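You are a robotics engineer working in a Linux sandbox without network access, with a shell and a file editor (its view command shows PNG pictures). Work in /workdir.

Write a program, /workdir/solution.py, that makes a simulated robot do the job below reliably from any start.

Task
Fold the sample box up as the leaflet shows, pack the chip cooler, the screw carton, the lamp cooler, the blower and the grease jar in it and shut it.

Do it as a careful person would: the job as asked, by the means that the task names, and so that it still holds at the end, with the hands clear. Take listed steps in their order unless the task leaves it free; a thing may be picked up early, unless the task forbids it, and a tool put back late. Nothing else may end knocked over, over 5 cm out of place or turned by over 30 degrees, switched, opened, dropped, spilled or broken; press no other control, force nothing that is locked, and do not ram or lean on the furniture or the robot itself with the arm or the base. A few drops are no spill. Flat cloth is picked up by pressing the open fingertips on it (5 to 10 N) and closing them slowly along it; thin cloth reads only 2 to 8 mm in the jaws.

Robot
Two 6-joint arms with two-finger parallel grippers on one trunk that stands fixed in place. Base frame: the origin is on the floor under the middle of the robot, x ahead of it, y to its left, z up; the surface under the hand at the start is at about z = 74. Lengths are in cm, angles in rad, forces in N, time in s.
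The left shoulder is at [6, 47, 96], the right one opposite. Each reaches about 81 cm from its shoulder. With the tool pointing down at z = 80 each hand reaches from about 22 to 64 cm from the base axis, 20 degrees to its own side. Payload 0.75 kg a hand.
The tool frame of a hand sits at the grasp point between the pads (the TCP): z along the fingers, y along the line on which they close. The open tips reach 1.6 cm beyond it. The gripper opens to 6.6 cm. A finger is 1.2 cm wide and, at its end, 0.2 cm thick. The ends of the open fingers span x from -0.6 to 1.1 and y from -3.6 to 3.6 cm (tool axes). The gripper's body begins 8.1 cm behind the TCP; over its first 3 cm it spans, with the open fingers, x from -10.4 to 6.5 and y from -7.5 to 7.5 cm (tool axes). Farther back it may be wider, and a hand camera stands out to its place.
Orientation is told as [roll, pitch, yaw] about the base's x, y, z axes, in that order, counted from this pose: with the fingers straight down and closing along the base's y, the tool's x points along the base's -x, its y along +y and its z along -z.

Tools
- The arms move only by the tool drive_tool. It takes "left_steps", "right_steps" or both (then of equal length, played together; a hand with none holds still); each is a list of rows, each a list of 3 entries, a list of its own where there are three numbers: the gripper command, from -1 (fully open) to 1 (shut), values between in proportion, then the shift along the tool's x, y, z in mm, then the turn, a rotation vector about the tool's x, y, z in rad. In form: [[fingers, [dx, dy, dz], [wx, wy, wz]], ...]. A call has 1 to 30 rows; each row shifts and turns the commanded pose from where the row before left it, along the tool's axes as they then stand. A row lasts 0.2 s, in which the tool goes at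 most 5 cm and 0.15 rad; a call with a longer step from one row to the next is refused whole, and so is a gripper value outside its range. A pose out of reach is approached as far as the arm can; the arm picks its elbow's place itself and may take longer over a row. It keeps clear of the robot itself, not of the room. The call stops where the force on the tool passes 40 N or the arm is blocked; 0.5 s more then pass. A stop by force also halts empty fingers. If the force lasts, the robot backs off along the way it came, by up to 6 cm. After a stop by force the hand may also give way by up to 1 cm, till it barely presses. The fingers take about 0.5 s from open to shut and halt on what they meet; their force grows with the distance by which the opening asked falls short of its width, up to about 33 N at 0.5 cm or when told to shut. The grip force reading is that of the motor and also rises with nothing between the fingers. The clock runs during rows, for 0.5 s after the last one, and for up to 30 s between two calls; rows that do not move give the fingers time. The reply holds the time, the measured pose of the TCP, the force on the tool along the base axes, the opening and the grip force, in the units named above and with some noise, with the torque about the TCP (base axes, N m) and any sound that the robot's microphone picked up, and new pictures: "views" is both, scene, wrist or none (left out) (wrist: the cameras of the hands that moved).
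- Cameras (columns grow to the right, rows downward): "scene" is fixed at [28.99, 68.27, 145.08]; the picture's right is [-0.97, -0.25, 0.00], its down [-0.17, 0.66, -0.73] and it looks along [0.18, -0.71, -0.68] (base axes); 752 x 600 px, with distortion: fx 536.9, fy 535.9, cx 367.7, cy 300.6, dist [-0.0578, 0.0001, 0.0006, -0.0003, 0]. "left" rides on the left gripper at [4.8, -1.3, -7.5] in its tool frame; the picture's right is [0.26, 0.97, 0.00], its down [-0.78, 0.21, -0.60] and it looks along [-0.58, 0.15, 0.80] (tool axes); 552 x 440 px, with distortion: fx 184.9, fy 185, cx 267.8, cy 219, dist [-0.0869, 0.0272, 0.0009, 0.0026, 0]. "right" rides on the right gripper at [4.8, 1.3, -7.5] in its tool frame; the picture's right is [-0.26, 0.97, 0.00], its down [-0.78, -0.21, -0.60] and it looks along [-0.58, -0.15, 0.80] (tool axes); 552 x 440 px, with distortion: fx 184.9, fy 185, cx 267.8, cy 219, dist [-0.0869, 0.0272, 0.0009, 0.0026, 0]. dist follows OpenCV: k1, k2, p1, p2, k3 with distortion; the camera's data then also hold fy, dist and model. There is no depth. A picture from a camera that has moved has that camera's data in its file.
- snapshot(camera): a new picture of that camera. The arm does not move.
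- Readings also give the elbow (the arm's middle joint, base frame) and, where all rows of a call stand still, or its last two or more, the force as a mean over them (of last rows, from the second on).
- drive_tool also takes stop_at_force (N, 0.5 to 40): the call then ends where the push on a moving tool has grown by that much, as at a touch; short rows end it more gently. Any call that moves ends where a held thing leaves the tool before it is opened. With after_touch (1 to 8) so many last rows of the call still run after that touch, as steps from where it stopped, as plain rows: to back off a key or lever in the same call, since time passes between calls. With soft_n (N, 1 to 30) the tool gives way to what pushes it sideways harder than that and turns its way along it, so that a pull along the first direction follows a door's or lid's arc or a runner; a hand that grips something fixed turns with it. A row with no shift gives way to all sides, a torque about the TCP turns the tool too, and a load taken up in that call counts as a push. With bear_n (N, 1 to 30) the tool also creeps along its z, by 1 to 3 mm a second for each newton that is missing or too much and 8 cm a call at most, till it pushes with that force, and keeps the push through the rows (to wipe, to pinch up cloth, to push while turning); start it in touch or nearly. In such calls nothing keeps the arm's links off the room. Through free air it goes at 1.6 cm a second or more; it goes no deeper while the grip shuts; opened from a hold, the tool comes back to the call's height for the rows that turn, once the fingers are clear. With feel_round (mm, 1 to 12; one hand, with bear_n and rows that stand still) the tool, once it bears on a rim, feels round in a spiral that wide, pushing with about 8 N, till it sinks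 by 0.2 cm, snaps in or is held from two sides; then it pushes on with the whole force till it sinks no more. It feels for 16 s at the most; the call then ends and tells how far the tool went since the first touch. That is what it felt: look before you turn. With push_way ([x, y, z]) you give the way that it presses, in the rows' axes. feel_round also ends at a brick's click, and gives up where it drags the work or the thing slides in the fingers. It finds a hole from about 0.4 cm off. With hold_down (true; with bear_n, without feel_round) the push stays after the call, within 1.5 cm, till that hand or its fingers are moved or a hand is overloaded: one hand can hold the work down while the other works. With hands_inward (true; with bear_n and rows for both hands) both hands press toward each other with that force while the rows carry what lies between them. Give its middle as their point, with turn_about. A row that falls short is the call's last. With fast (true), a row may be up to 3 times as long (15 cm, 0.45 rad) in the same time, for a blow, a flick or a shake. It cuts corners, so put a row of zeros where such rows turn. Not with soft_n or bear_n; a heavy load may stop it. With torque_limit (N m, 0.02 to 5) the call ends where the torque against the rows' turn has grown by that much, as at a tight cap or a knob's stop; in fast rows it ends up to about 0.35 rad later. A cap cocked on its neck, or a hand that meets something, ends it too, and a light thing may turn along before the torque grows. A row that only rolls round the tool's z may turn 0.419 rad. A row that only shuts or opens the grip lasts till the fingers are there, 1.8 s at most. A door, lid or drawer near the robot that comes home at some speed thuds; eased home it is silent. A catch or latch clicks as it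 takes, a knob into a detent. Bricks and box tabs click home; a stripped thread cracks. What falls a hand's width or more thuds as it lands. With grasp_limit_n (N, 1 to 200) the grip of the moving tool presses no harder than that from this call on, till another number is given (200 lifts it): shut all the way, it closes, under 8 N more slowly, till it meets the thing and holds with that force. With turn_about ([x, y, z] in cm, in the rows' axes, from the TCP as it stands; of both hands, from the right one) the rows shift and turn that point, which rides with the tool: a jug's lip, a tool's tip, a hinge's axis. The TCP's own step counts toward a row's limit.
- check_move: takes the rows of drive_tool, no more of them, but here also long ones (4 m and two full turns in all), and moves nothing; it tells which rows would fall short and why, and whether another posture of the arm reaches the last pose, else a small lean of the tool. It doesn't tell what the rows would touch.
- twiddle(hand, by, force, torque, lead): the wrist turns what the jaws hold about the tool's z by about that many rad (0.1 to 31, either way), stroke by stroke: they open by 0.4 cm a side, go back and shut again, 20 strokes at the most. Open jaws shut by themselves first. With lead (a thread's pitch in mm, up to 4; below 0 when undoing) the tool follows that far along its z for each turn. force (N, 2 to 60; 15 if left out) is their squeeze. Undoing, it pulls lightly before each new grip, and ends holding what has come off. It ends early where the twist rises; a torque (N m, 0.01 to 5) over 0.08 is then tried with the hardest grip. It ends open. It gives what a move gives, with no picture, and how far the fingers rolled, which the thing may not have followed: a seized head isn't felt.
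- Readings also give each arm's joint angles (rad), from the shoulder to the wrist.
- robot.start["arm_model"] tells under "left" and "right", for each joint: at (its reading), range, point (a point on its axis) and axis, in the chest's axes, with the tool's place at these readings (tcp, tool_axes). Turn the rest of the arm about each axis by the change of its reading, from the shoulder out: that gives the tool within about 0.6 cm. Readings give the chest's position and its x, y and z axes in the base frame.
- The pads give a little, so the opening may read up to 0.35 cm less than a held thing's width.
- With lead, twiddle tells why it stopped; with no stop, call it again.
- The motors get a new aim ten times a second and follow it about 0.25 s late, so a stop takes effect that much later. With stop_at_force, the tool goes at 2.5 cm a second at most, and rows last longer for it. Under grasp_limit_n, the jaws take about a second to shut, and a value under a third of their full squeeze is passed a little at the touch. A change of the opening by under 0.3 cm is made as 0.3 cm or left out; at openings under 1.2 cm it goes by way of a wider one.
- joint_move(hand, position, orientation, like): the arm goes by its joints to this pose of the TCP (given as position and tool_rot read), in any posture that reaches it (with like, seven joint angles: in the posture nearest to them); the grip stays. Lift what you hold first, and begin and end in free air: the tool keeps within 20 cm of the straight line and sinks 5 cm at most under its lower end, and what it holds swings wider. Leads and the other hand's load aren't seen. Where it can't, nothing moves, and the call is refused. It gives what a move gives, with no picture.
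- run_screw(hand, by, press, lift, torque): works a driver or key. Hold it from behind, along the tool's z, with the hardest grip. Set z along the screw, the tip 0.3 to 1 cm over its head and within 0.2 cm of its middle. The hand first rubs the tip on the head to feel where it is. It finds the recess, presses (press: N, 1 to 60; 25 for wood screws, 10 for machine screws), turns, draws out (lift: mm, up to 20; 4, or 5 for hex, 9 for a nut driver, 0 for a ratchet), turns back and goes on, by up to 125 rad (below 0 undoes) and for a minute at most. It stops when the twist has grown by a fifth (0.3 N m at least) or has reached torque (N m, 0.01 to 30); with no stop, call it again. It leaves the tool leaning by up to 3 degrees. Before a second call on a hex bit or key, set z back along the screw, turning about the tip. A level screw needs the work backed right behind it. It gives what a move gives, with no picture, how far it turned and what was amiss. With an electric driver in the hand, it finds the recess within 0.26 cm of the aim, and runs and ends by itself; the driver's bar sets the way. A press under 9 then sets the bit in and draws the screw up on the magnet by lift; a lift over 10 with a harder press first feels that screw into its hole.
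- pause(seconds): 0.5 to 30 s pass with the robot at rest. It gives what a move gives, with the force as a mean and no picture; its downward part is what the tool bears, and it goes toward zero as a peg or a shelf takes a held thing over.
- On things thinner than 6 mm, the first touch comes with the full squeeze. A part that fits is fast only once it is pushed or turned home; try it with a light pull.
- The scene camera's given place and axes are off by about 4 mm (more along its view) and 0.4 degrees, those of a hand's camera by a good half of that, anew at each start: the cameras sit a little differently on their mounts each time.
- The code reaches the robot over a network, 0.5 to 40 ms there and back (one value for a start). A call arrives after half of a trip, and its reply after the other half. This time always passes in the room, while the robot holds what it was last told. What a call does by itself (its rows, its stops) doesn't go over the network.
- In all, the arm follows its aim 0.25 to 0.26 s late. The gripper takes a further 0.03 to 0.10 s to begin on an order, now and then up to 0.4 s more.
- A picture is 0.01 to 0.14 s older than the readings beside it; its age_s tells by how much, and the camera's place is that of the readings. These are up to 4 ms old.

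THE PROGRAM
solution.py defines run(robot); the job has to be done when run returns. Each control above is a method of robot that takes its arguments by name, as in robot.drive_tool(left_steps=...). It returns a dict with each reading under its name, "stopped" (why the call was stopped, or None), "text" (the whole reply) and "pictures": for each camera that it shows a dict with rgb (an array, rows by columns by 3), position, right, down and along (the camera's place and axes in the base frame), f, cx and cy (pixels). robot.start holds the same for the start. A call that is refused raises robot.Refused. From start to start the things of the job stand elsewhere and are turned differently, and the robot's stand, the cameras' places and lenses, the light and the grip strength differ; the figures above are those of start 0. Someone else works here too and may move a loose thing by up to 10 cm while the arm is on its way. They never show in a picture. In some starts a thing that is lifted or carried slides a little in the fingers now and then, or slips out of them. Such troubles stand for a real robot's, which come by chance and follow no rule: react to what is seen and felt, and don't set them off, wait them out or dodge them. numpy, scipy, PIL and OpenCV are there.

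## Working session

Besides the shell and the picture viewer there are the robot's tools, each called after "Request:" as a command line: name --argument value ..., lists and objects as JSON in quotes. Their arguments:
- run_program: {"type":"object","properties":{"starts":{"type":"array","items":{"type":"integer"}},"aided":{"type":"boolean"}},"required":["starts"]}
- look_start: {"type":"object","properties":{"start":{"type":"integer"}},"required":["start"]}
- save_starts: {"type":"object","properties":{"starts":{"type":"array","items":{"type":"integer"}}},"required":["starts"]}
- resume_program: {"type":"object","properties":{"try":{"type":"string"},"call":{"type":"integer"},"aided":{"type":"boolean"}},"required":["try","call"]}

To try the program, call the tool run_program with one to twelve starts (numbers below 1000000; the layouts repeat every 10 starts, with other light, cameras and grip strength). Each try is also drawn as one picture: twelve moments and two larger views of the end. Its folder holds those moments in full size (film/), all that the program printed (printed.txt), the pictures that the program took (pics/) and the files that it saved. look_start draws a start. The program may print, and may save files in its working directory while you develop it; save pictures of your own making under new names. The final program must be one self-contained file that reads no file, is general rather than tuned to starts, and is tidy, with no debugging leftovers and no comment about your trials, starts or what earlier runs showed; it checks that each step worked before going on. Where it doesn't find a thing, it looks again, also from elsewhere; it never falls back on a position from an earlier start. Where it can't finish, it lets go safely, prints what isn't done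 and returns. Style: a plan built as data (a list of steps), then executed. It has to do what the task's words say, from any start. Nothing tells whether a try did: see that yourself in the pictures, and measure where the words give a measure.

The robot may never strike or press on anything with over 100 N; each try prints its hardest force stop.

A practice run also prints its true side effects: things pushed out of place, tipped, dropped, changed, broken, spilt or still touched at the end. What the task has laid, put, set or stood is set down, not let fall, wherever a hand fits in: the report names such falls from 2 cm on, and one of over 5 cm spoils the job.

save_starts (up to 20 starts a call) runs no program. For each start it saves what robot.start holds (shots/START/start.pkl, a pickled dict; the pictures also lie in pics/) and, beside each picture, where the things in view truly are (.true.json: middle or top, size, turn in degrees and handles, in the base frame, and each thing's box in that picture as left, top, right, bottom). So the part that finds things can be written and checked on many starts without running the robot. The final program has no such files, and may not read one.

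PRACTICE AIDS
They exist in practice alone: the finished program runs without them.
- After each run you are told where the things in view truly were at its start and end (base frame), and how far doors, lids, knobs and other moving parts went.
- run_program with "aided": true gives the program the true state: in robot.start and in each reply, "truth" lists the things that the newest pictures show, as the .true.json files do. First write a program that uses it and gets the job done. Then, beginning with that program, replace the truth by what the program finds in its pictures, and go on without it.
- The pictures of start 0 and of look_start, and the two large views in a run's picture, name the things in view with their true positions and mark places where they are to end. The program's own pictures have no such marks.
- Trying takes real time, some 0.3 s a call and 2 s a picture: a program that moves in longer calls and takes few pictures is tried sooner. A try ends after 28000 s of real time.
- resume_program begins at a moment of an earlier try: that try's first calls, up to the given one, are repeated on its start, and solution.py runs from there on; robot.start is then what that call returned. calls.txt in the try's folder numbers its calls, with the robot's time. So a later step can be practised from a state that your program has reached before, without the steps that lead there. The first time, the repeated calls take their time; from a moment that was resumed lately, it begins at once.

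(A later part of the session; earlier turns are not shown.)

Request:
run_program --starts '[0,2,3,4,7,8]' --aided true

```text
start 0: the program ran to its end; ended at 401 s after 243 calls; force stops 0; side effects: none; picture: runs/077_start0/film.png
truly, at the start (base frame, cm): sample box middle [41.3, 3.5, 74.1], turned 4.0 degrees; chip cooler middle [34.8, -24.4, 75.2], turned -83.0 degrees; sample box inside top [41.3, 3.7, 74.3], turned 4.0 degrees; screw carton middle [39.9, -33.1, 75.1], turned -101.0 degrees; lamp cooler middle [47.6, -24.3, 75.2], turned -84.0 degrees; blower middle [55.8, -20.5, 75.0], turned -103.0 degrees; grease jar middle [53.2, -37.1, 75.4], turned -64.0 degrees; sample box left side middle [28.6, 2.6, 74.1], turned to 0.0 degrees (shut 90.0, open 0.0); sample box front wall middle [42.1, -7.7, 74.1], turned to -0.0 degrees (shut 90.0, open 0.0); sample box left front ear middle [29.4, -8.6, 74.1], turned to -0.0 degrees (shut 90.0, open 0.0); sample box back wall middle [40.6, 14.7, 74.1], turned to -0.0 degrees (shut 90.0, open 0.0); sample box left back ear middle [27.9, 13.8, 74.1], turned to 0.0 degrees (shut 90.0, open 0.0); sample box wall top middle [42.3, -10.6, 74.1], turned to -0.0 degrees (shut 90.0, open 0.0); sample box inner wall middle [42.5, -13.4, 74.1], turned to -0.0 degrees (shut 90.0, open 0.0); sample box right side middle [54.0, 4.4, 74.1], turned to 0.0 degrees (shut 90.0, open 0.0); sample box right front ear middle [54.8, -6.9, 74.1], turned to -0.0 degrees (shut 90.0, open 0.0)
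truly, at the end (base frame, cm): sample box middle [42.1, 2.8, 74.2], turned 6.0 degrees; chip cooler middle [34.8, -24.4, 75.2], turned -83.0 degrees; sample box inside top [42.0, 3.0, 74.3], turned 6.0 degrees; screw carton middle [39.9, -33.1, 75.1], turned -101.0 degrees; lamp cooler middle [47.6, -24.3, 75.2], turned -84.0 degrees; blower middle [55.8, -20.5, 75.0], turned -103.0 degrees; grease jar middle [53.2, -37.1, 75.4], turned -64.0 degrees; sample box left back ear middle [28.2, 12.6, 74.2], turned to 0.0 degrees (shut 90.0, open 0.0); sample box left lid wing middle [28.1, 23.7, 74.2], turned to 0.0 degrees (shut 90.0, open 0.0); sample box back wall middle [40.9, 14.0, 74.2], turned to 0.0 degrees (shut 90.0, open 0.0); sample box left side middle [29.4, 1.5, 74.2], turned to -0.0 degrees (shut 90.0, open 0.0); sample box lid middle [39.7, 24.6, 74.2], turned to -0.0 degrees (shut 90.0, open 0.0); sample box left front ear middle [30.6, -9.7, 74.2], turned to 0.0 degrees (shut 90.0, open 0.0); sample box lid flap middle [38.6, 34.8, 74.2], turned to 0.0 degrees (shut 90.0, open 0.0); sample box right back ear middle [53.5, 15.3, 74.2], turned to 0.1 degrees (shut 90.0, open 0.0); sample box right lid wing middle [51.3, 26.2, 74.2], turned to 0.0 degrees (shut 90.0, open 0.0)
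truly, parts that move: sample box left side turns from 90 (shut) to 0 (open) degrees: 0 at the start, -0.1 to 1.7 on the way, -0 at the end; sample box front wall turns from 90 (shut) to 0 (open) degrees: -0 at the start, -0 to 0.1 on the way, -0 at the end; sample box left front ear turns from 90 (shut) to 0 (open) degrees: -0 at the start, -0 to -0 on the way, 0 at the end; sample box back wall turns from 90 (shut) to 0 (open) degrees: -0 at the start, -0 to -0 on the way, 0 at the end; sample box left back ear turns from 90 (shut) to 0 (open) degrees: 0 at the start, -0.1 to 1 on the way, 0 at the end; sample box wall top turns from 90 (shut) to 0 (open) degrees: -0 at the start, -0 to -0 on the way, 0 at the end; sample box inner wall turns from 90 (shut) to 0 (open) degrees: -0 at the start, -0 to -0 on the way, -0 at the end; sample box right side turns from 90 (shut) to 0 (open) degrees: 0 at the start, 0 to 0 on the way, 0 at the end
FAILED the near side could not be lifted off the table

start 2: the program ran to its end; ended at 391 s after 250 calls; force stops 0; side effects: none; picture: runs/077_start2/film.png
truly, at the start (base frame, cm): sample box middle [45.5, 3.9, 74.1], turned 0.0 degrees; chip cooler middle [34.9, -27.6, 75.2], turned -71.0 degrees; sample box inside top [45.5, 4.0, 74.3], turned 0.0 degrees; screw carton middle [46.1, -31.2, 75.1], turned -122.0 degrees; lamp cooler middle [48.9, -22.2, 75.2], turned -76.0 degrees; blower middle [59.6, -18.5, 75.0], turned -126.0 degrees; grease jar middle [57.7, -33.8, 75.4], turned -109.0 degrees; sample box left side middle [32.8, 3.9, 74.1], turned to 0.0 degrees (shut 90.0, open 0.0); sample box left back ear middle [32.9, 15.1, 74.1], turned to 0.0 degrees (shut 90.0, open 0.0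); sample box left front ear middle [32.8, -7.4, 74.1], turned to -0.0 degrees (shut 90.0, open 0.0); sample box back wall middle [45.6, 15.1, 74.1], turned to -0.0 degrees (shut 90.0, open 0.0); sample box front wall middle [45.5, -7.4, 74.1], turned to -0.0 degrees (shut 90.0, open 0.0); sample box wall top middle [45.5, -10.3, 74.1], turned to -0.0 degrees (shut 90.0, open 0.0); sample box inner wall middle [45.5, -13.1, 74.1], turned to -0.0 degrees (shut 90.0, open 0.0); sample box left lid wing middle [33.9, 26.1, 74.1], turned to 0.0 degrees (shut 90.0, open 0.0); sample box right side middle [58.2, 3.8, 74.1], turned to 0.0 degrees (shut 90.0, open 0.0)
truly, at the end (base frame, cm): sample box middle [44.8, 4.1, 74.2], turned -5.0 degrees; chip cooler middle [34.9, -27.6, 75.2], turned -71.0 degrees; sample box inside top [44.8, 4.3, 74.3], turned -5.0 degrees; screw carton middle [46.1, -31.2, 75.1], turned -122.0 degrees; lamp cooler middle [48.9, -22.2, 75.2], turned -76.0 degrees; blower middle [59.6, -18.5, 75.0], turned -126.0 degrees; grease jar middle [57.7, -33.8, 75.4], turned -109.0 degrees; sample box left back ear middle [33.6, 16.2, 75.8], turned to 9.7 degrees (shut 90.0, open 0.0); sample box left side middle [32.4, 5.1, 75.4], turned to 28.5 degrees (shut 90.0, open 0.0); sample box back wall middle [45.7, 15.3, 74.2], turned to 0.0 degrees (shut 90.0, open 0.0); sample box left lid wing middle [34.9, 27.3, 74.2], turned to 0.0 degrees (shut 90.0, open 0.0); sample box left front ear middle [31.5, -6.1, 75.4], turned to 0.0 degrees (shut 90.0, open 0.0); sample box lid middle [46.6, 26.0, 74.2], turned to -0.0 degrees (shut 90.0, open 0.0); sample box front wall middle [43.9, -7.1, 74.2], turned to 0.0 degrees (shut 90.0, open 0.0); sample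 box wall top middle [43.6, -10.0, 74.2], turned to 0.0 degrees (shut 90.0, open 0.0); sample box right back ear middle [58.3, 14.2, 74.2], turned to 1.1 degrees (shut 90.0, open 0.0)
truly, parts that move: sample box left side turns from 90 (shut) to 0 (open) degrees: 0 at the start, -0.1 to 61 on the way, 28.5 at the end; sample box left back ear turns from 90 (shut) to 0 (open) degrees: 0 at the start, 0 to 33.3 on the way, 9.7 at the end; sample box left front ear turns from 90 (shut) to 0 (open) degrees: -0 at the start, -0 to -0 on the way, 0 at the end; sample box back wall turns from 90 (shut) to 0 (open) degrees: -0 at the start, -0 to 3.1 on the way, 0 at the end; sample box front wall turns from 90 (shut) to 0 (open) degrees: -0 at the start, -0 to -0 on the way, 0 at the end; sample box wall top turns from 90 (shut) to 0 (open) degrees: -0 at the start, -0 to -0 on the way, 0 at the end; sample box inner wall turns from 90 (shut) to 0 (open) degrees: -0 at the start, -0 to -0 on the way, -0 at the end; sample box left lid wing turns from 90 (shut) to 0 (open) degrees: 0 at the start, 0 to 0 on the way, 0 at the end
FAILED the near side could not be lifted off the table

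start 3: the program ran to its end; ended at 634 s after 432 calls; force stops 0; side effects: none; picture: runs/077_start3/film.png
truly, at the start (base frame, cm): sample box middle [43.2, 5.6, 74.1], turned 6.0 degrees; chip cooler middle [33.5, -22.9, 75.2], turned -62.0 degrees; sample box inside top [43.2, 5.8, 74.3], turned 6.0 degrees; screw carton middle [35.7, -34.8, 75.1], turned -73.0 degrees; lamp cooler middle [47.2, -22.1, 75.2], turned -85.0 degrees; blower middle [55.6, -20.0, 75.0], turned -75.0 degrees; grease jar middle [54.6, -37.5, 75.4], turned -120.0 degrees; sample box left side middle [30.6, 4.4, 74.1], turned to 0.0 degrees (shut 90.0, open 0.0); sample box left front ear middle [31.7, -6.8, 74.1], turned to -0.0 degrees (shut 90.0, open 0.0); sample box left back ear middle [29.5, 15.5, 74.1], turned to 0.0 degrees (shut 90.0, open 0.0); sample box front wall middle [44.3, -5.6, 74.1], turned to -0.0 degrees (shut 90.0, open 0.0); sample box back wall middle [42.1, 16.8, 74.1], turned to -0.0 degrees (shut 90.0, open 0.0); sample box wall top middle [44.6, -8.5, 74.1], turned to -0.0 degrees (shut 90.0, open 0.0); sample box inner wall middle [44.9, -11.3, 74.1], turned to -0.0 degrees (shut 90.0, open 0.0); sample box left lid wing middle [29.4, 26.6, 74.1], turned to 0.0 degrees (shut 90.0, open 0.0); sample box lid middle [41.1, 27.4, 74.1], turned to 0.0 degrees (shut 90.0, open 0.0)
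truly, at the end (base frame, cm): sample box middle [37.6, 20.1, 74.2], turned 1.0 degrees; chip cooler middle [33.5, -22.9, 75.2], turned -62.0 degrees; sample box inside top [37.6, 20.3, 74.3], turned 1.0 degrees; screw carton middle [35.7, -34.8, 75.1], turned -73.0 degrees; lamp cooler middle [47.2, -22.1, 75.2], turned -85.0 degrees; blower middle [55.6, -20.0, 75.0], turned -75.0 degrees; grease jar middle [54.6, -37.5, 75.4], turned -120.0 degrees; sample box right side middle [48.4, 20.4, 76.6], turned to 75.0 degrees (shut 90.0, open 0.0); sample box right front ear middle [48.7, 9.2, 76.6], turned to -1.1 degrees (shut 90.0, open 0.0); sample box front wall middle [37.8, 8.9, 74.2], turned to 0.5 degrees (shut 90.0, open 0.0); sample box right back ear middle [47.9, 31.6, 76.7], turned to 3.7 degrees (shut 90.0, open 0.0); sample box wall top middle [37.9, 6.0, 74.2], turned to 0.0 degrees (shut 90.0, open 0.0); sample box back wall middle [37.3, 31.4, 74.2], turned to -0.1 degrees (shut 90.0, open 0.0); sample box inner wall middle [38.0, 3.2, 74.2], turned to 0.0 degrees (shut 90.0, open 0.0); sample box left side middle [26.5, 19.9, 76.6], turned to 69.1 degrees (shut 90.0, open 0.0); sample box left front ear middle [26.7, 8.6, 76.5], turned to -1.0 degrees (shut 90.0, open 0.0)
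truly, parts that move: sample box left side turns from 90 (shut) to 0 (open) degrees: 0 at the start, -0.1 to 138.7 on the way, 69.1 at the end; sample box left front ear turns from 90 (shut) to 0 (open) degrees: -0 at the start, -4.5 to -0 on the way, -1 at the end; sample box left back ear turns from 90 (shut) to 0 (open) degrees: 0 at the start, -4.1 to 34.8 on the way, 3 at the end; sample box front wall turns from 90 (shut) to 0 (open) degrees: -0 at the start, -0 to 0.9 on the way, 0.5 at the end; sample box back wall turns from 90 (shut) to 0 (open) degrees: -0 at the start, -4 to 3.6 on the way, -0.1 at the end; sample box wall top turns from 90 (shut) to 0 (open) degrees: -0 at the start, -0 to -0 on the way, 0 at the end; sample box inner wall turns from 90 (shut) to 0 (open) degrees: -0 at the start, -0 to -0 on the way, 0 at the end; sample box left lid wing turns from 90 (shut) to 0 (open) degrees: 0 at the start, 0 to 0.1 on the way, 0.1 at the end

start 4: the program ran to its end; ended at 380 s after 244 calls; force stops 0; side effects: none; picture: runs/077_start4/film.png
truly, at the start (base frame, cm): sample box middle [41.3, 7.0, 74.1], turned -9.0 degrees; chip cooler middle [37.5, -23.6, 75.2], turned -95.0 degrees; sample box inside top [41.3, 7.2, 74.3], turned -9.0 degrees; screw carton middle [36.5, -35.3, 75.1], turned -85.0 degrees; lamp cooler middle [48.1, -20.3, 75.2], turned -67.0 degrees; blower middle [55.9, -26.2, 75.0], turned -68.0 degrees; grease jar middle [48.8, -33.4, 75.4], turned -93.0 degrees; sample box left side middle [28.7, 8.9, 74.1], turned to 0.0 degrees (shut 90.0, open 0.0); sample box front wall middle [39.6, -4.1, 74.1], turned to -0.0 degrees (shut 90.0, open 0.0); sample box left front ear middle [27.0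, -2.2, 74.1], turned to -0.0 degrees (shut 90.0, open 0.0); sample box wall top middle [39.1, -7.0, 74.1], turned to -0.0 degrees (shut 90.0, open 0.0); sample box inner wall middle [38.7, -9.8, 74.1], turned to -0.0 degrees (shut 90.0, open 0.0); sample box back wall middle [43.0, 18.1, 74.1], turned to -0.0 degrees (shut 90.0, open 0.0); sample box left back ear middle [30.5, 20.0, 74.1], turned to 0.0 degrees (shut 90.0, open 0.0); sample box right side middle [53.9, 5.0, 74.1], turned to 0.0 degrees (shut 90.0, open 0.0); sample box right front ear middle [52.1, -6.1, 74.1], turned to -0.0 degrees (shut 90.0, open 0.0)
truly, at the end (base frame, cm): sample box middle [42.3, 5.3, 74.2], turned -5.0 degrees; chip cooler middle [37.5, -23.6, 75.2], turned -95.0 degrees; sample box inside top [42.4, 5.5, 74.3], turned -5.0 degrees; screw carton middle [36.5, -35.3, 75.1], turned -85.0 degrees; lamp cooler middle [48.1, -20.3, 75.2], turned -67.0 degrees; blower middle [55.9, -26.2, 75.0], turned -68.0 degrees; grease jar middle [48.8, -33.4, 75.4], turned -93.0 degrees; sample box left back ear middle [30.6, 17.5, 74.2], turned to 0.0 degrees (shut 90.0, open 0.0); sample box left lid wing middle [32.5, 28.4, 74.2], turned to -0.0 degrees (shut 90.0, open 0.0); sample box back wall middle [43.2, 16.5, 74.2], turned to -0.0 degrees (shut 90.0, open 0.0); sample box left side middle [29.7, 6.3, 74.2], turned to 0.0 degrees (shut 90.0, open 0.0); sample box lid middle [44.1, 27.2, 74.2], turned to 0.0 degrees (shut 90.0, open 0.0); sample box left front ear middle [28.8, -4.9, 74.2], turned to 0.0 degrees (shut 90.0, open 0.0); sample box lid flap middle [44.9, 37.4, 74.2], turned to 0.0 degrees (shut 90.0, open 0.0); sample box right back ear middle [55.9, 15.4, 74.2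], turned to 0.1 degrees (shut 90.0, open 0.0); sample box right lid wing middle [55.8, 26.6, 74.2], turned to 0.0 degrees (shut 90.0, open 0.0)
truly, parts that move: sample box left side turns from 90 (shut) to 0 (open) degrees: 0 at the start, 0 to 0.9 on the way, 0 at the end; sample box front wall turns from 90 (shut) to 0 (open) degrees: -0 at the start, -0 to -0 on the way, -0 at the end; sample box left front ear turns from 90 (shut) to 0 (open) degrees: -0 at the start, -0 to -0 on the way, 0 at the end; sample box wall top turns from 90 (shut) to 0 (open) degrees: -0 at the start, -0 to -0 on the way, -0 at the end; sample box inner wall turns from 90 (shut) to 0 (open) degrees: -0 at the start, -0 to -0 on the way, 0 at the end; sample box back wall turns from 90 (shut) to 0 (open) degrees: -0 at the start, -0 to -0 on the way, -0 at the end; sample box left back ear turns from 90 (shut) to 0 (open) degrees: 0 at the start, 0 to 1.4 on the way, 0 at the end; sample box right side turns from 90 (shut) to 0 (open) degrees: 0 at the start, 0 to 0 on the way, 0 at the end
FAILED the near side could not be lifted off the table

start 7: the program ran to its end; ended at 368 s after 245 calls; force stops 0; side effects: none; picture: runs/077_start7/film.png
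truly, at the start (base frame, cm): sample box middle [47.7, 5.3, 74.1], turned -3.0 degrees; chip cooler middle [38.0, -20.7, 75.2], turned -107.0 degrees; sample box inside top [47.7, 5.5, 74.3], turned -3.0 degrees; screw carton middle [40.5, -32.7, 75.1], turned -101.0 degrees; lamp cooler middle [49.4, -21.7, 75.2], turned -74.0 degrees; blower middle [57.9, -20.9, 75.0], turned -125.0 degrees; grease jar middle [64.0, -30.4, 75.4], turned -112.0 degrees; sample box left side middle [35.0, 6.0, 74.1], turned to 0.0 degrees (shut 90.0, open 0.0); sample box left back ear middle [35.6, 17.2, 74.1], turned to 0.0 degrees (shut 90.0, open 0.0); sample box left front ear middle [34.4, -5.2, 74.1], turned to -0.0 degrees (shut 90.0, open 0.0); sample box back wall middle [48.3, 16.5, 74.1], turned to -0.0 degrees (shut 90.0, open 0.0); sample box front wall middle [47.1, -5.9, 74.1], turned to -0.0 degrees (shut 90.0, open 0.0); sample box left lid wing middle [37.3, 28.2, 74.1], turned to 0.0 degrees (shut 90.0, open 0.0); sample box wall top middle [46.9, -8.8, 74.1], turned to -0.0 degrees (shut 90.0, open 0.0); sample box inner wall middle [46.8, -11.6, 74.1], turned to -0.0 degrees (shut 90.0, open 0.0); sample box lid middle [48.9, 27.2, 74.1], turned to 0.0 degrees (shut 90.0, open 0.0)
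truly, at the end (base frame, cm): sample box middle [49.3, 1.9, 74.2], turned 2.0 degrees; chip cooler middle [38.0, -20.7, 75.2], turned -107.0 degrees; sample box inside top [49.3, 2.1, 74.3], turned 2.0 degrees; screw carton middle [40.5, -32.7, 75.1], turned -101.0 degrees; lamp cooler middle [49.4, -21.7, 75.2], turned -74.0 degrees; blower middle [57.9, -20.9, 75.0], turned -125.0 degrees; grease jar middle [64.0, -30.4, 75.4], turned -112.0 degrees; sample box left back ear middle [36.3, 12.7, 74.2], turned to 0.0 degrees (shut 90.0, open 0.0); sample box left lid wing middle [37.0, 23.8, 74.2], turned to 0.0 degrees (shut 90.0, open 0.0); sample box left side middle [36.6, 1.5, 74.2], turned to -0.0 degrees (shut 90.0, open 0.0); sample box back wall middle [49.0, 13.1, 74.1], turned to 0.0 degrees (shut 90.0, open 0.0); sample box lid middle [48.6, 23.8, 74.1], turned to 0.0 degrees (shut 90.0, open 0.0); sample box left front ear middle [37.0, -9.8, 74.2], turned to 0.0 degrees (shut 90.0, open 0.0); sample box lid flap middle [48.3, 34.0, 74.2], turned to 0.0 degrees (shut 90.0, open 0.0); sample box right back ear middle [61.7, 13.5, 74.2], turned to 0.1 degrees (shut 90.0, open 0.0); sample box front wall middle [49.7, -9.3, 74.2], turned to -0.0 degrees (shut 90.0, open 0.0)
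truly, parts that move: sample box left side turns from 90 (shut) to 0 (open) degrees: 0 at the start, -0.1 to 0 on the way, -0 at the end; sample box left back ear turns from 90 (shut) to 0 (open) degrees: 0 at the start, -0.1 to 1.4 on the way, 0 at the end; sample box left front ear turns from 90 (shut) to 0 (open) degrees: -0 at the start, -0 to -0 on the way, 0 at the end; sample box back wall turns from 90 (shut) to 0 (open) degrees: -0 at the start, -0 to -0 on the way, 0 at the end; sample box front wall turns from 90 (shut) to 0 (open) degrees: -0 at the start, -0 to -0 on the way, -0 at the end; sample box left lid wing turns from 90 (shut) to 0 (open) degrees: 0 at the start, 0 to 0 on the way, 0 at the end; sample box wall top turns from 90 (shut) to 0 (open) degrees: -0 at the start, -0 to -0 on the way, -0 at the end; sample box inner wall turns from 90 (shut) to 0 (open) degrees: -0 at the start, -0 to -0 on the way, -0 at the end
FAILED the near side could not be lifted off the table

start 8: the program ran to its end; ended at 404 s after 279 calls; force stops 0; side effects: none; picture: runs/077_start8/film.png
truly, at the start (base frame, cm): sample box middle [43.1, 4.1, 74.1], turned -23.0 degrees; chip cooler middle [35.2, -19.4, 75.2], turned -79.0 degrees; sample box inside top [43.1, 4.2, 74.3], turned -23.0 degrees; screw carton middle [37.5, -32.5, 75.1], turned -84.0 degrees; lamp cooler middle [45.8, -23.9, 75.2], turned -129.0 degrees; blower middle [62.5, -19.5, 75.0], turned -63.0 degrees; grease jar middle [51.0, -33.5, 75.4], turned -76.0 degrees; sample box front wall middle [38.7, -6.3, 74.1], turned to -0.0 degrees (shut 90.0, open 0.0); sample box left side middle [31.4, 9.0, 74.1], turned to 0.0 degrees (shut 90.0, open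 0.0); sample box left front ear middle [27.0, -1.3, 74.1], turned to -0.0 degrees (shut 90.0, open 0.0); sample box wall top middle [37.6, -8.9, 74.1], turned to -0.0 degrees (shut 90.0, open 0.0); sample box inner wall middle [36.5, -11.5, 74.1], turned to -0.0 degrees (shut 90.0, open 0.0); sample box back wall middle [47.5, 14.4, 74.1], turned to -0.0 degrees (shut 90.0, open 0.0); sample box left back ear middle [35.7, 19.3, 74.1], turned to 0.0 degrees (shut 90.0, open 0.0); sample box right side middle [54.8, -0.9, 74.1], turned to 0.0 degrees (shut 90.0, open 0.0); sample box right front ear middle [50.4, -11.2, 74.1], turned to -0.0 degrees (shut 90.0, open 0.0)
truly, at the end (base frame, cm): sample box middle [51.4, 21.4, 74.2], turned 5.0 degrees; chip cooler middle [35.2, -19.4, 75.2], turned -79.0 degrees; sample box inside top [51.4, 21.6, 74.3], turned 5.0 degrees; screw carton middle [37.5, -32.5, 75.1], turned -84.0 degrees; lamp cooler middle [45.8, -23.9, 75.2], turned -129.0 degrees; blower middle [62.5, -19.5, 75.0], turned -63.0 degrees; grease jar middle [51.0, -33.5, 75.4], turned -76.0 degrees; sample box left side middle [39.0, 20.3, 75.3], turned to 27.5 degrees (shut 90.0, open 0.0); sample box left back ear middle [38.3, 31.4, 75.8], turned to 11.3 degrees (shut 90.0, open 0.0); sample box left front ear middle [40.1, 9.1, 75.3], turned to -0.2 degrees (shut 90.0, open 0.0); sample box back wall middle [50.3, 32.6, 74.2], turned to -0.0 degrees (shut 90.0, open 0.0); sample box left lid wing middle [37.7, 42.5, 74.2], turned to 0.2 degrees (shut 90.0, open 0.0); sample box front wall middle [52.4, 10.3, 74.2], turned to 0.0 degrees (shut 90.0, open 0.0); sample box wall top middle [52.7, 7.4, 74.2], turned to -0.0 degrees (shut 90.0, open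 0.0); sample box lid middle [49.3, 43.3, 74.1], turned to 0.0 degrees (shut 90.0, open 0.0); sample box inner wall middle [53.0, 4.6, 74.2], turned to 0.0 degrees (shut 90.0, open 0.0)
truly, parts that move: sample box front wall turns from 90 (shut) to 0 (open) degrees: -0 at the start, -0 to 0.1 on the way, 0 at the end; sample box left side turns from 90 (shut) to 0 (open) degrees: 0 at the start, -0.1 to 63.5 on the way, 27.5 at the end; sample box left front ear turns from 90 (shut) to 0 (open) degrees: -0 at the start, -0.2 to -0 on the way, -0.2 at the end; sample box wall top turns from 90 (shut) to 0 (open) degrees: -0 at the start, -0 to -0 on the way, -0 at the end; sample box inner wall turns from 90 (shut) to 0 (open) degrees: -0 at the start, -0 to -0 on the way, 0 at the end; sample box back wall turns from 90 (shut) to 0 (open) degrees: -0 at the start, -0 to 3.5 on the way, -0 at the end; sample box left back ear turns from 90 (shut) to 0 (open) degrees: 0 at the start, 0 to 30.7 on the way, 11.3 at the end; sample box right side turns from 90 (shut) to 0 (open) degrees: 0 at the start, 0 to 0.1 on the way, 0.1 at the end
FAILED the near side does not stay up
```

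```bash
cd /workdir/dev; for k in 0 7; do W=130 ./n 077_start$k | grep -v look | sed -n '4,17p'; done; W=150 ./n 077_start8 | tail -22;  W=150 ./n 077_start3 | sed -n '/== 3/,/== 4/p'
```

```text
104 == 1 find_goods
106 == 2 lift_side near 26
106 stance near 6.5 -1 1.4
119 pin u-1.7 [-1.6 0.1] [4.9 -0.6] gap6.6 g7.0 F[6. -1. 20.] n2 [41.4 3.5 4.] 
121 lift [25.9 12. 6.4] [-1.3 0.1] [3.7 1.1] gap5.12 g0.9 F[-1. 2. 14.] n1 [41.3 3.5 4.] 
125 stance near_back -12.5 1 0.1
140 pin u-0.9 [-0.9 0.] [5.7 -0.2] gap6.52 g6.5 F[-0. -3. 17.] [41.4 3.4 4.] 
142 lift [18.5 13.7 6.4] [0.1 0.1] [4.9 1.3] gap4.96 g0.8 F[-1. -1. 10.] [41.3 3.5 4.] 
146 stance near 4.3 -1 0.5
161 pin u-1.7 [-1.6 0.1] [4.8 -0.1] gap6.48 g7.0 F[5. -4. 20.] [41.5 3.5 4.] 
163 lift [25.1 14.5 6.3] [-1.2 0.2] [3.2 1.2] gap4.48 g0.7 F[1. -1. 11.] [41.4 3.5 4.] 
167 stance near_back -12.5 1 0.1
182 pin u-0.9 [-0.9 -0.] [5.6 -0.3] gap6.52 g7.0 F[-1. -4. 18.] [41.6 3.3 5.] 
184 lift [18.5 13.7 6.4] [-0.2 0.1] [4.9 1.3] gap5.24 g1.0 F[-4. 4. 12.] [41.6 3.4 5.] 
113 == 1 find_goods
115 == 2 lift_side near 26
115 stance near_back -12.5 -1 0.1
133 pin u-0.9 [-0.5 0.2] [5.7 -0.1] gap6.22 g6.6 F[-2. 1. 21.] [47.7 5.3 -3.] 
135 lift [18.5 14.5 6.2] [-0.1 0.2] [4.6 1.3] gap4.83 g0.1 F[-1. 4. 13.] [47.7 5.3 -3.] 
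139 stance near_back -12.5 -1 0.1
150 pin u-0.9 [-0.6 0.2] [5.6 -0.1] gap6.22 g7.8 F[-1. -1. 23.] [47.7 5.3 -3.] 
152 lift [18.5 14.5 6.2] [-0.1 0.2] [4.5 1.3] gap4.7 g0.5 F[-1. 4. 14.] nB1 [47.7 5.3 -3.] 
156 stance near_back -12.5 -1 0.2
168 pin u-0.9 [-0.6 0.2] [5.7 -0.1] gap6.25 g6.7 F[2. -1. 20.] [48. 5. -2.] 
170 lift [17.7 13.7 6.2] [0. 0.2] [4.4 1.2] gap4.47 g0.6 F[1. 1. 13.] [47.9 5.1 -3.] 
174 stance near_back -12.5 -1 0.2
185 pin u-0.9 [-0.6 0.2] [5.7 -0.1] gap6.3 g7.5 F[2. -1. 22.] [48. 5. -2.] 
187 lift [17.9 13.7 6.2] [0.1 0.2] [4.2 1.1] gap4.25 g0.8 F[1. -2. 13.] [47.9 5.1 -2.] 
341 took l tip[-11.1 4.3 2.6] err[0.2 -0.2 0.1] gap0.34 g28.8 F[-1. 1. 5.] n33 nB11 fB1 [50.2 21.6 7.] 
341 STOP row 8 (left hand): the held thing left the tool; the commanded pose is now the 
348 over l tip[-7.6 4.2 2.3] err[0.3 -0.3 0.7] gap0.0 g21.3 F[-14. 5. 6.] n28 nB11 fB1 [51.6 21.5 6.] 
354 look#29 331 0.95 [51.1 21.6 5.6] n26 nB13 | d[-0.5 0.1 -0.4] n28 nB11 fB1
354 take ('near', 0, -1, 0) 0.0
356 look#30 264 0.93 [51.1 21.6 5.5] n27 nB13 | d[-0.5 0.1 -0.5] n28 nB11 fB1
360 took l tip[-10.7 -0.1 1.9] err[0.2 -0.1 0.2] gap0.85 g29.1 F[-7. 6. 6.] n32 nB11 fB1 [54.3 22.1 7.] 
365 look#31 291 0.89 [46.7 21.6 6.7] n28 nB13 | d[-0.5 0.2 -0.3] n30 nB11 fB1
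365 take ('near', 0, -1, 0) 0.0
367 look#32 287 0.89 [46.7 21.6 6.7] n29 nB13 | d[-0.5 0.2 -0.3] n30 nB11 fB1
371 took l tip[-10.8 -0.2 1.9] err[0.2 -0.2 0.2] gap0.85 g29.0 F[-6. 6. 8.] n32 nB11 fB1 [49.8 22. 9.] 
375 look#33 260 0.88 [46.6 21.3 5.6] n28 nB13 | d[-0.4 0.2 -0.4] n30 nB11 fB1
375 take ('near', 0, -1, 0) 0.0
377 look#34 334 0.91 [46.6 21.3 5.6] n29 nB13 | d[-0.4 0.2 -0.4] n30 nB11 fB1
381 took l tip[-10.8 -0.2 1.8] err[0.2 -0.2 0.1] gap0.86 g29.0 F[-5. 3. 9.] n32 nB11 fB1 [49.7 21.7 8.] 
385 look#35 305 0.91 [46.8 21.3 6.1] n28 nB13 | d[-0.4 0.1 0.1] n30 nB11 fB1
385 take ('near', 4.5, -1, 0) 4.5
387 look#36 325 0.90 [46.8 21.3 6.2] n28 nB13 | d[-0.4 0.1 0.2] n30 nB11 fB1
391 took l tip[-11.2 4.4 2.5] err[0.1 -0.1 0.] gap0.34 g28.4 F[-3. 3. 4.] n31 nB11 fB1 [50.2 21.5 6.] 
391 STOP row 8 (left hand): the held thing left the tool; the commanded pose is now the 
398 over l tip[-7.7 4.2 2.1] err[0.2 -0.3 0.7] gap0.0 g22.7 F[-11. 4. 5.] n28 nB11 fB1 [51.4 21.4 5.] 
404 look#37 315 0.93 [50.9 21.6 5.4] n26 nB13 | d[-0.5 0.2 0.4] n28 nB11 fB1
270 == 3 turn_side near (44, 21, 4)
270 take ('near', 0, -1, 0) 0.0
273 look#16 323 0.71 [43.7 5.2 5.2] n31 nB19 | d[0.4 -0.3 0.2] n31 nB14 fB1
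277 took l tip[-10.7 -0.2 1.7] err[0.2 -0.2 0.] gap0.95 g21.4 F[-3. 5. 6.] n32 nB14 fB1 [45.9 6. 7.] 
282 look#17 303 0.94 [45.7 19.5 1.8] n31 nB18 | d[0.4 -0.2 -0.2] n31 nB14 fB1
282 take ('near', 0, -1, 0) 0.0
284 look#18 315 0.94 [45.7 19.5 1.7] n31 nB18 | d[0.4 -0.2 -0.3] n31 nB14 fB1
288 took l tip[-10.8 0. 1.8] err[0.2 0. 0.1] gap0.87 g20.9 F[-5. 9. 7.] n33 nB14 fB1 [48. 20.1 4.] 
292 look#19 302 0.99 [46.6 20.4 3.7] n31 nB18 | d[0.3 -0.3 -0.3] n31 nB14 fB1
292 take ('near', 0, -1, 0) 0.0
294 look#20 305 0.97 [46.7 20.4 3.6] n31 nB18 | d[0.4 -0.3 -0.4] n31 nB14 fB1
298 took l tip[-10.8 -0.3 1.7] err[0.1 -0.3 -0.] gap0.91 g21.0 F[-3. 0. 8.] n33 nB14 fB1 [48.6 21. 6.] 
302 look#21 291 0.98 [46.4 21. 4.7] n32 nB18 | d[0.4 -0.3 -0.3] n31 nB14 fB1
302 take ('near', 4.5, -1, 0) 4.6
304 look#22 335 0.95 [46.4 21.1 4.8] n31 nB16 | d[0.4 -0.2 -0.2] n31 nB14 fB1
308 took l tip[-11.2 4.3 2.6] err[0.1 -0.2 0.1] gap0.57 g20.3 F[-5. 6. 7.] n45 nB14 fB1 [47.8 21.5 5.] 
312 over l tip[-7.1 4.5 3.8] err[0.9 -0. 2.2] gap0.8 g21.5 F[-10. 9. 26.] n112 nB13 fB1 K-4 L3 [47.8 21.5 5.] 
319 look#23 339 0.90 [47.9 21.2 5.1] n59 nB14 | d[0.3 -0.2 0.1] n58 nB13 fB1
319 take ('near', 0, 1, 0) 0.0
328 look#24 385 0.78 [47.9 21.8 4.9] n59 nB14 | d[0.3 0.4 -0.1] n58 nB13 fB1
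332 took l tip[-9.8 0.2 2.] err[0.4 0.2 0.1] gap0.72 g10.0 F[6. -2. 7.] n73 nB13 fB1 [48.7 21.6 6.] 
336 look#25 568 0.88 [44.8 20.3 4.] n58 nB13 | d[0.4 -0.2 0.] n58 nB13 fB1
336 take ('near', 4.5, 1, 0) 3.9
338 look#26 401 0.91 [44.8 20.3 4.] n58 nB13 | d[0.4 -0.2 -0.] n58 nB13 fB1
343 took l tip[-10.1 4.6 2.8] err[0.2 0.1 0.1] gap0.8 g20.6 F[0. -0. 8.] n65 nB13 fB1 [46. 20.6 5.] 
347 over l tip[-7.9 4.6 2.] err[-0. 0.1 0.5] gap0.3 g21.1 F[-14. 8. 11.] n139 nF-4 nB-4 fB1 [44.2 20.4 4.] 
352 look#27 504 0.70 [44.5 20.1 3.9] n75 nB11 | d[0.3 -0.3 -0.1] n73 nB3 fB1
352 == 4 lift_side far 36 (42, 20, 3)
```

```bash
cd /workdir; ls; cd dev; ls; wc -l *.py; cat parts.txt; cat mk.py
```

```text
dev
pics
runs
shots
solution.py
start0
an13.py
an14.py
an15.py
an16.py
an17.py
an18.py
arm.py
base.py
cam.py
dbg.py
dry.py
exp.py
fold.py
goods.py
job.py
kin.py
l
lid.py
mk.py
model.py
mont.py
n
off.py
old
pack.py
parts.bak
parts.txt
plan.py
room.py
see.py
show.py
shut.py
track.py
walls.py
     9 an13.py
    13 an14.py
    15 an15.py
     7 an16.py
    10 an17.py
    17 an18.py
   195 arm.py
    82 base.py
    29 cam.py
    72 dbg.py
    19 dry.py
    16 exp.py
   194 fold.py
    87 goods.py
   153 job.py
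    63 kin.py
   113 lid.py
    13 mk.py
    96 model.py
    13 mont.py
    29 off.py
   101 pack.py
    34 plan.py
   110 room.py
   150 see.py
     6 show.py
    75 shut.py
   154 track.py
   217 walls.py
  2092 total
base kin cam model arm see track goods room job fold walls lid pack shut plan
#!/usr/bin/env python3
"""mk.py [until] [run step] [-v]: builds the dev solution, optionally resuming from a checkpoint"""
import sys,pickle,base64,zlib,glob,os
os.chdir(os.path.dirname(os.path.abspath(__file__)))
a=[x for x in sys.argv[1:] if x!='-v']; blob=None
if len(a)>1:
    d=glob.glob(f'../runs/{a[1]}*')[0]; raw=open(f'{d}/ck{a[2]}.pkl','rb').read(); t=pickle.loads(raw)['time']; blob=base64.b64encode(zlib.compress(raw)).decode()
    c=[l.split() for l in open(d+'/calls.txt') if l[0].isdigit()]
    print('resume',os.path.basename(d),[' '.join(l) for l in c if abs(float(l[1])-t)<.06],t)
parts=[f for f in open('parts.txt').read().split()]
src='\n\n'.join(open(p+'.py').read() for p in parts+['dbg'])
open('../solution.py','w').write(src+f"\nUNTIL={a[0] if a else 99}\nVERBOSE={'-v' in sys.argv}\nBLOB={blob!r}\n")
compile(open('../solution.py').read(),'s','exec')
```

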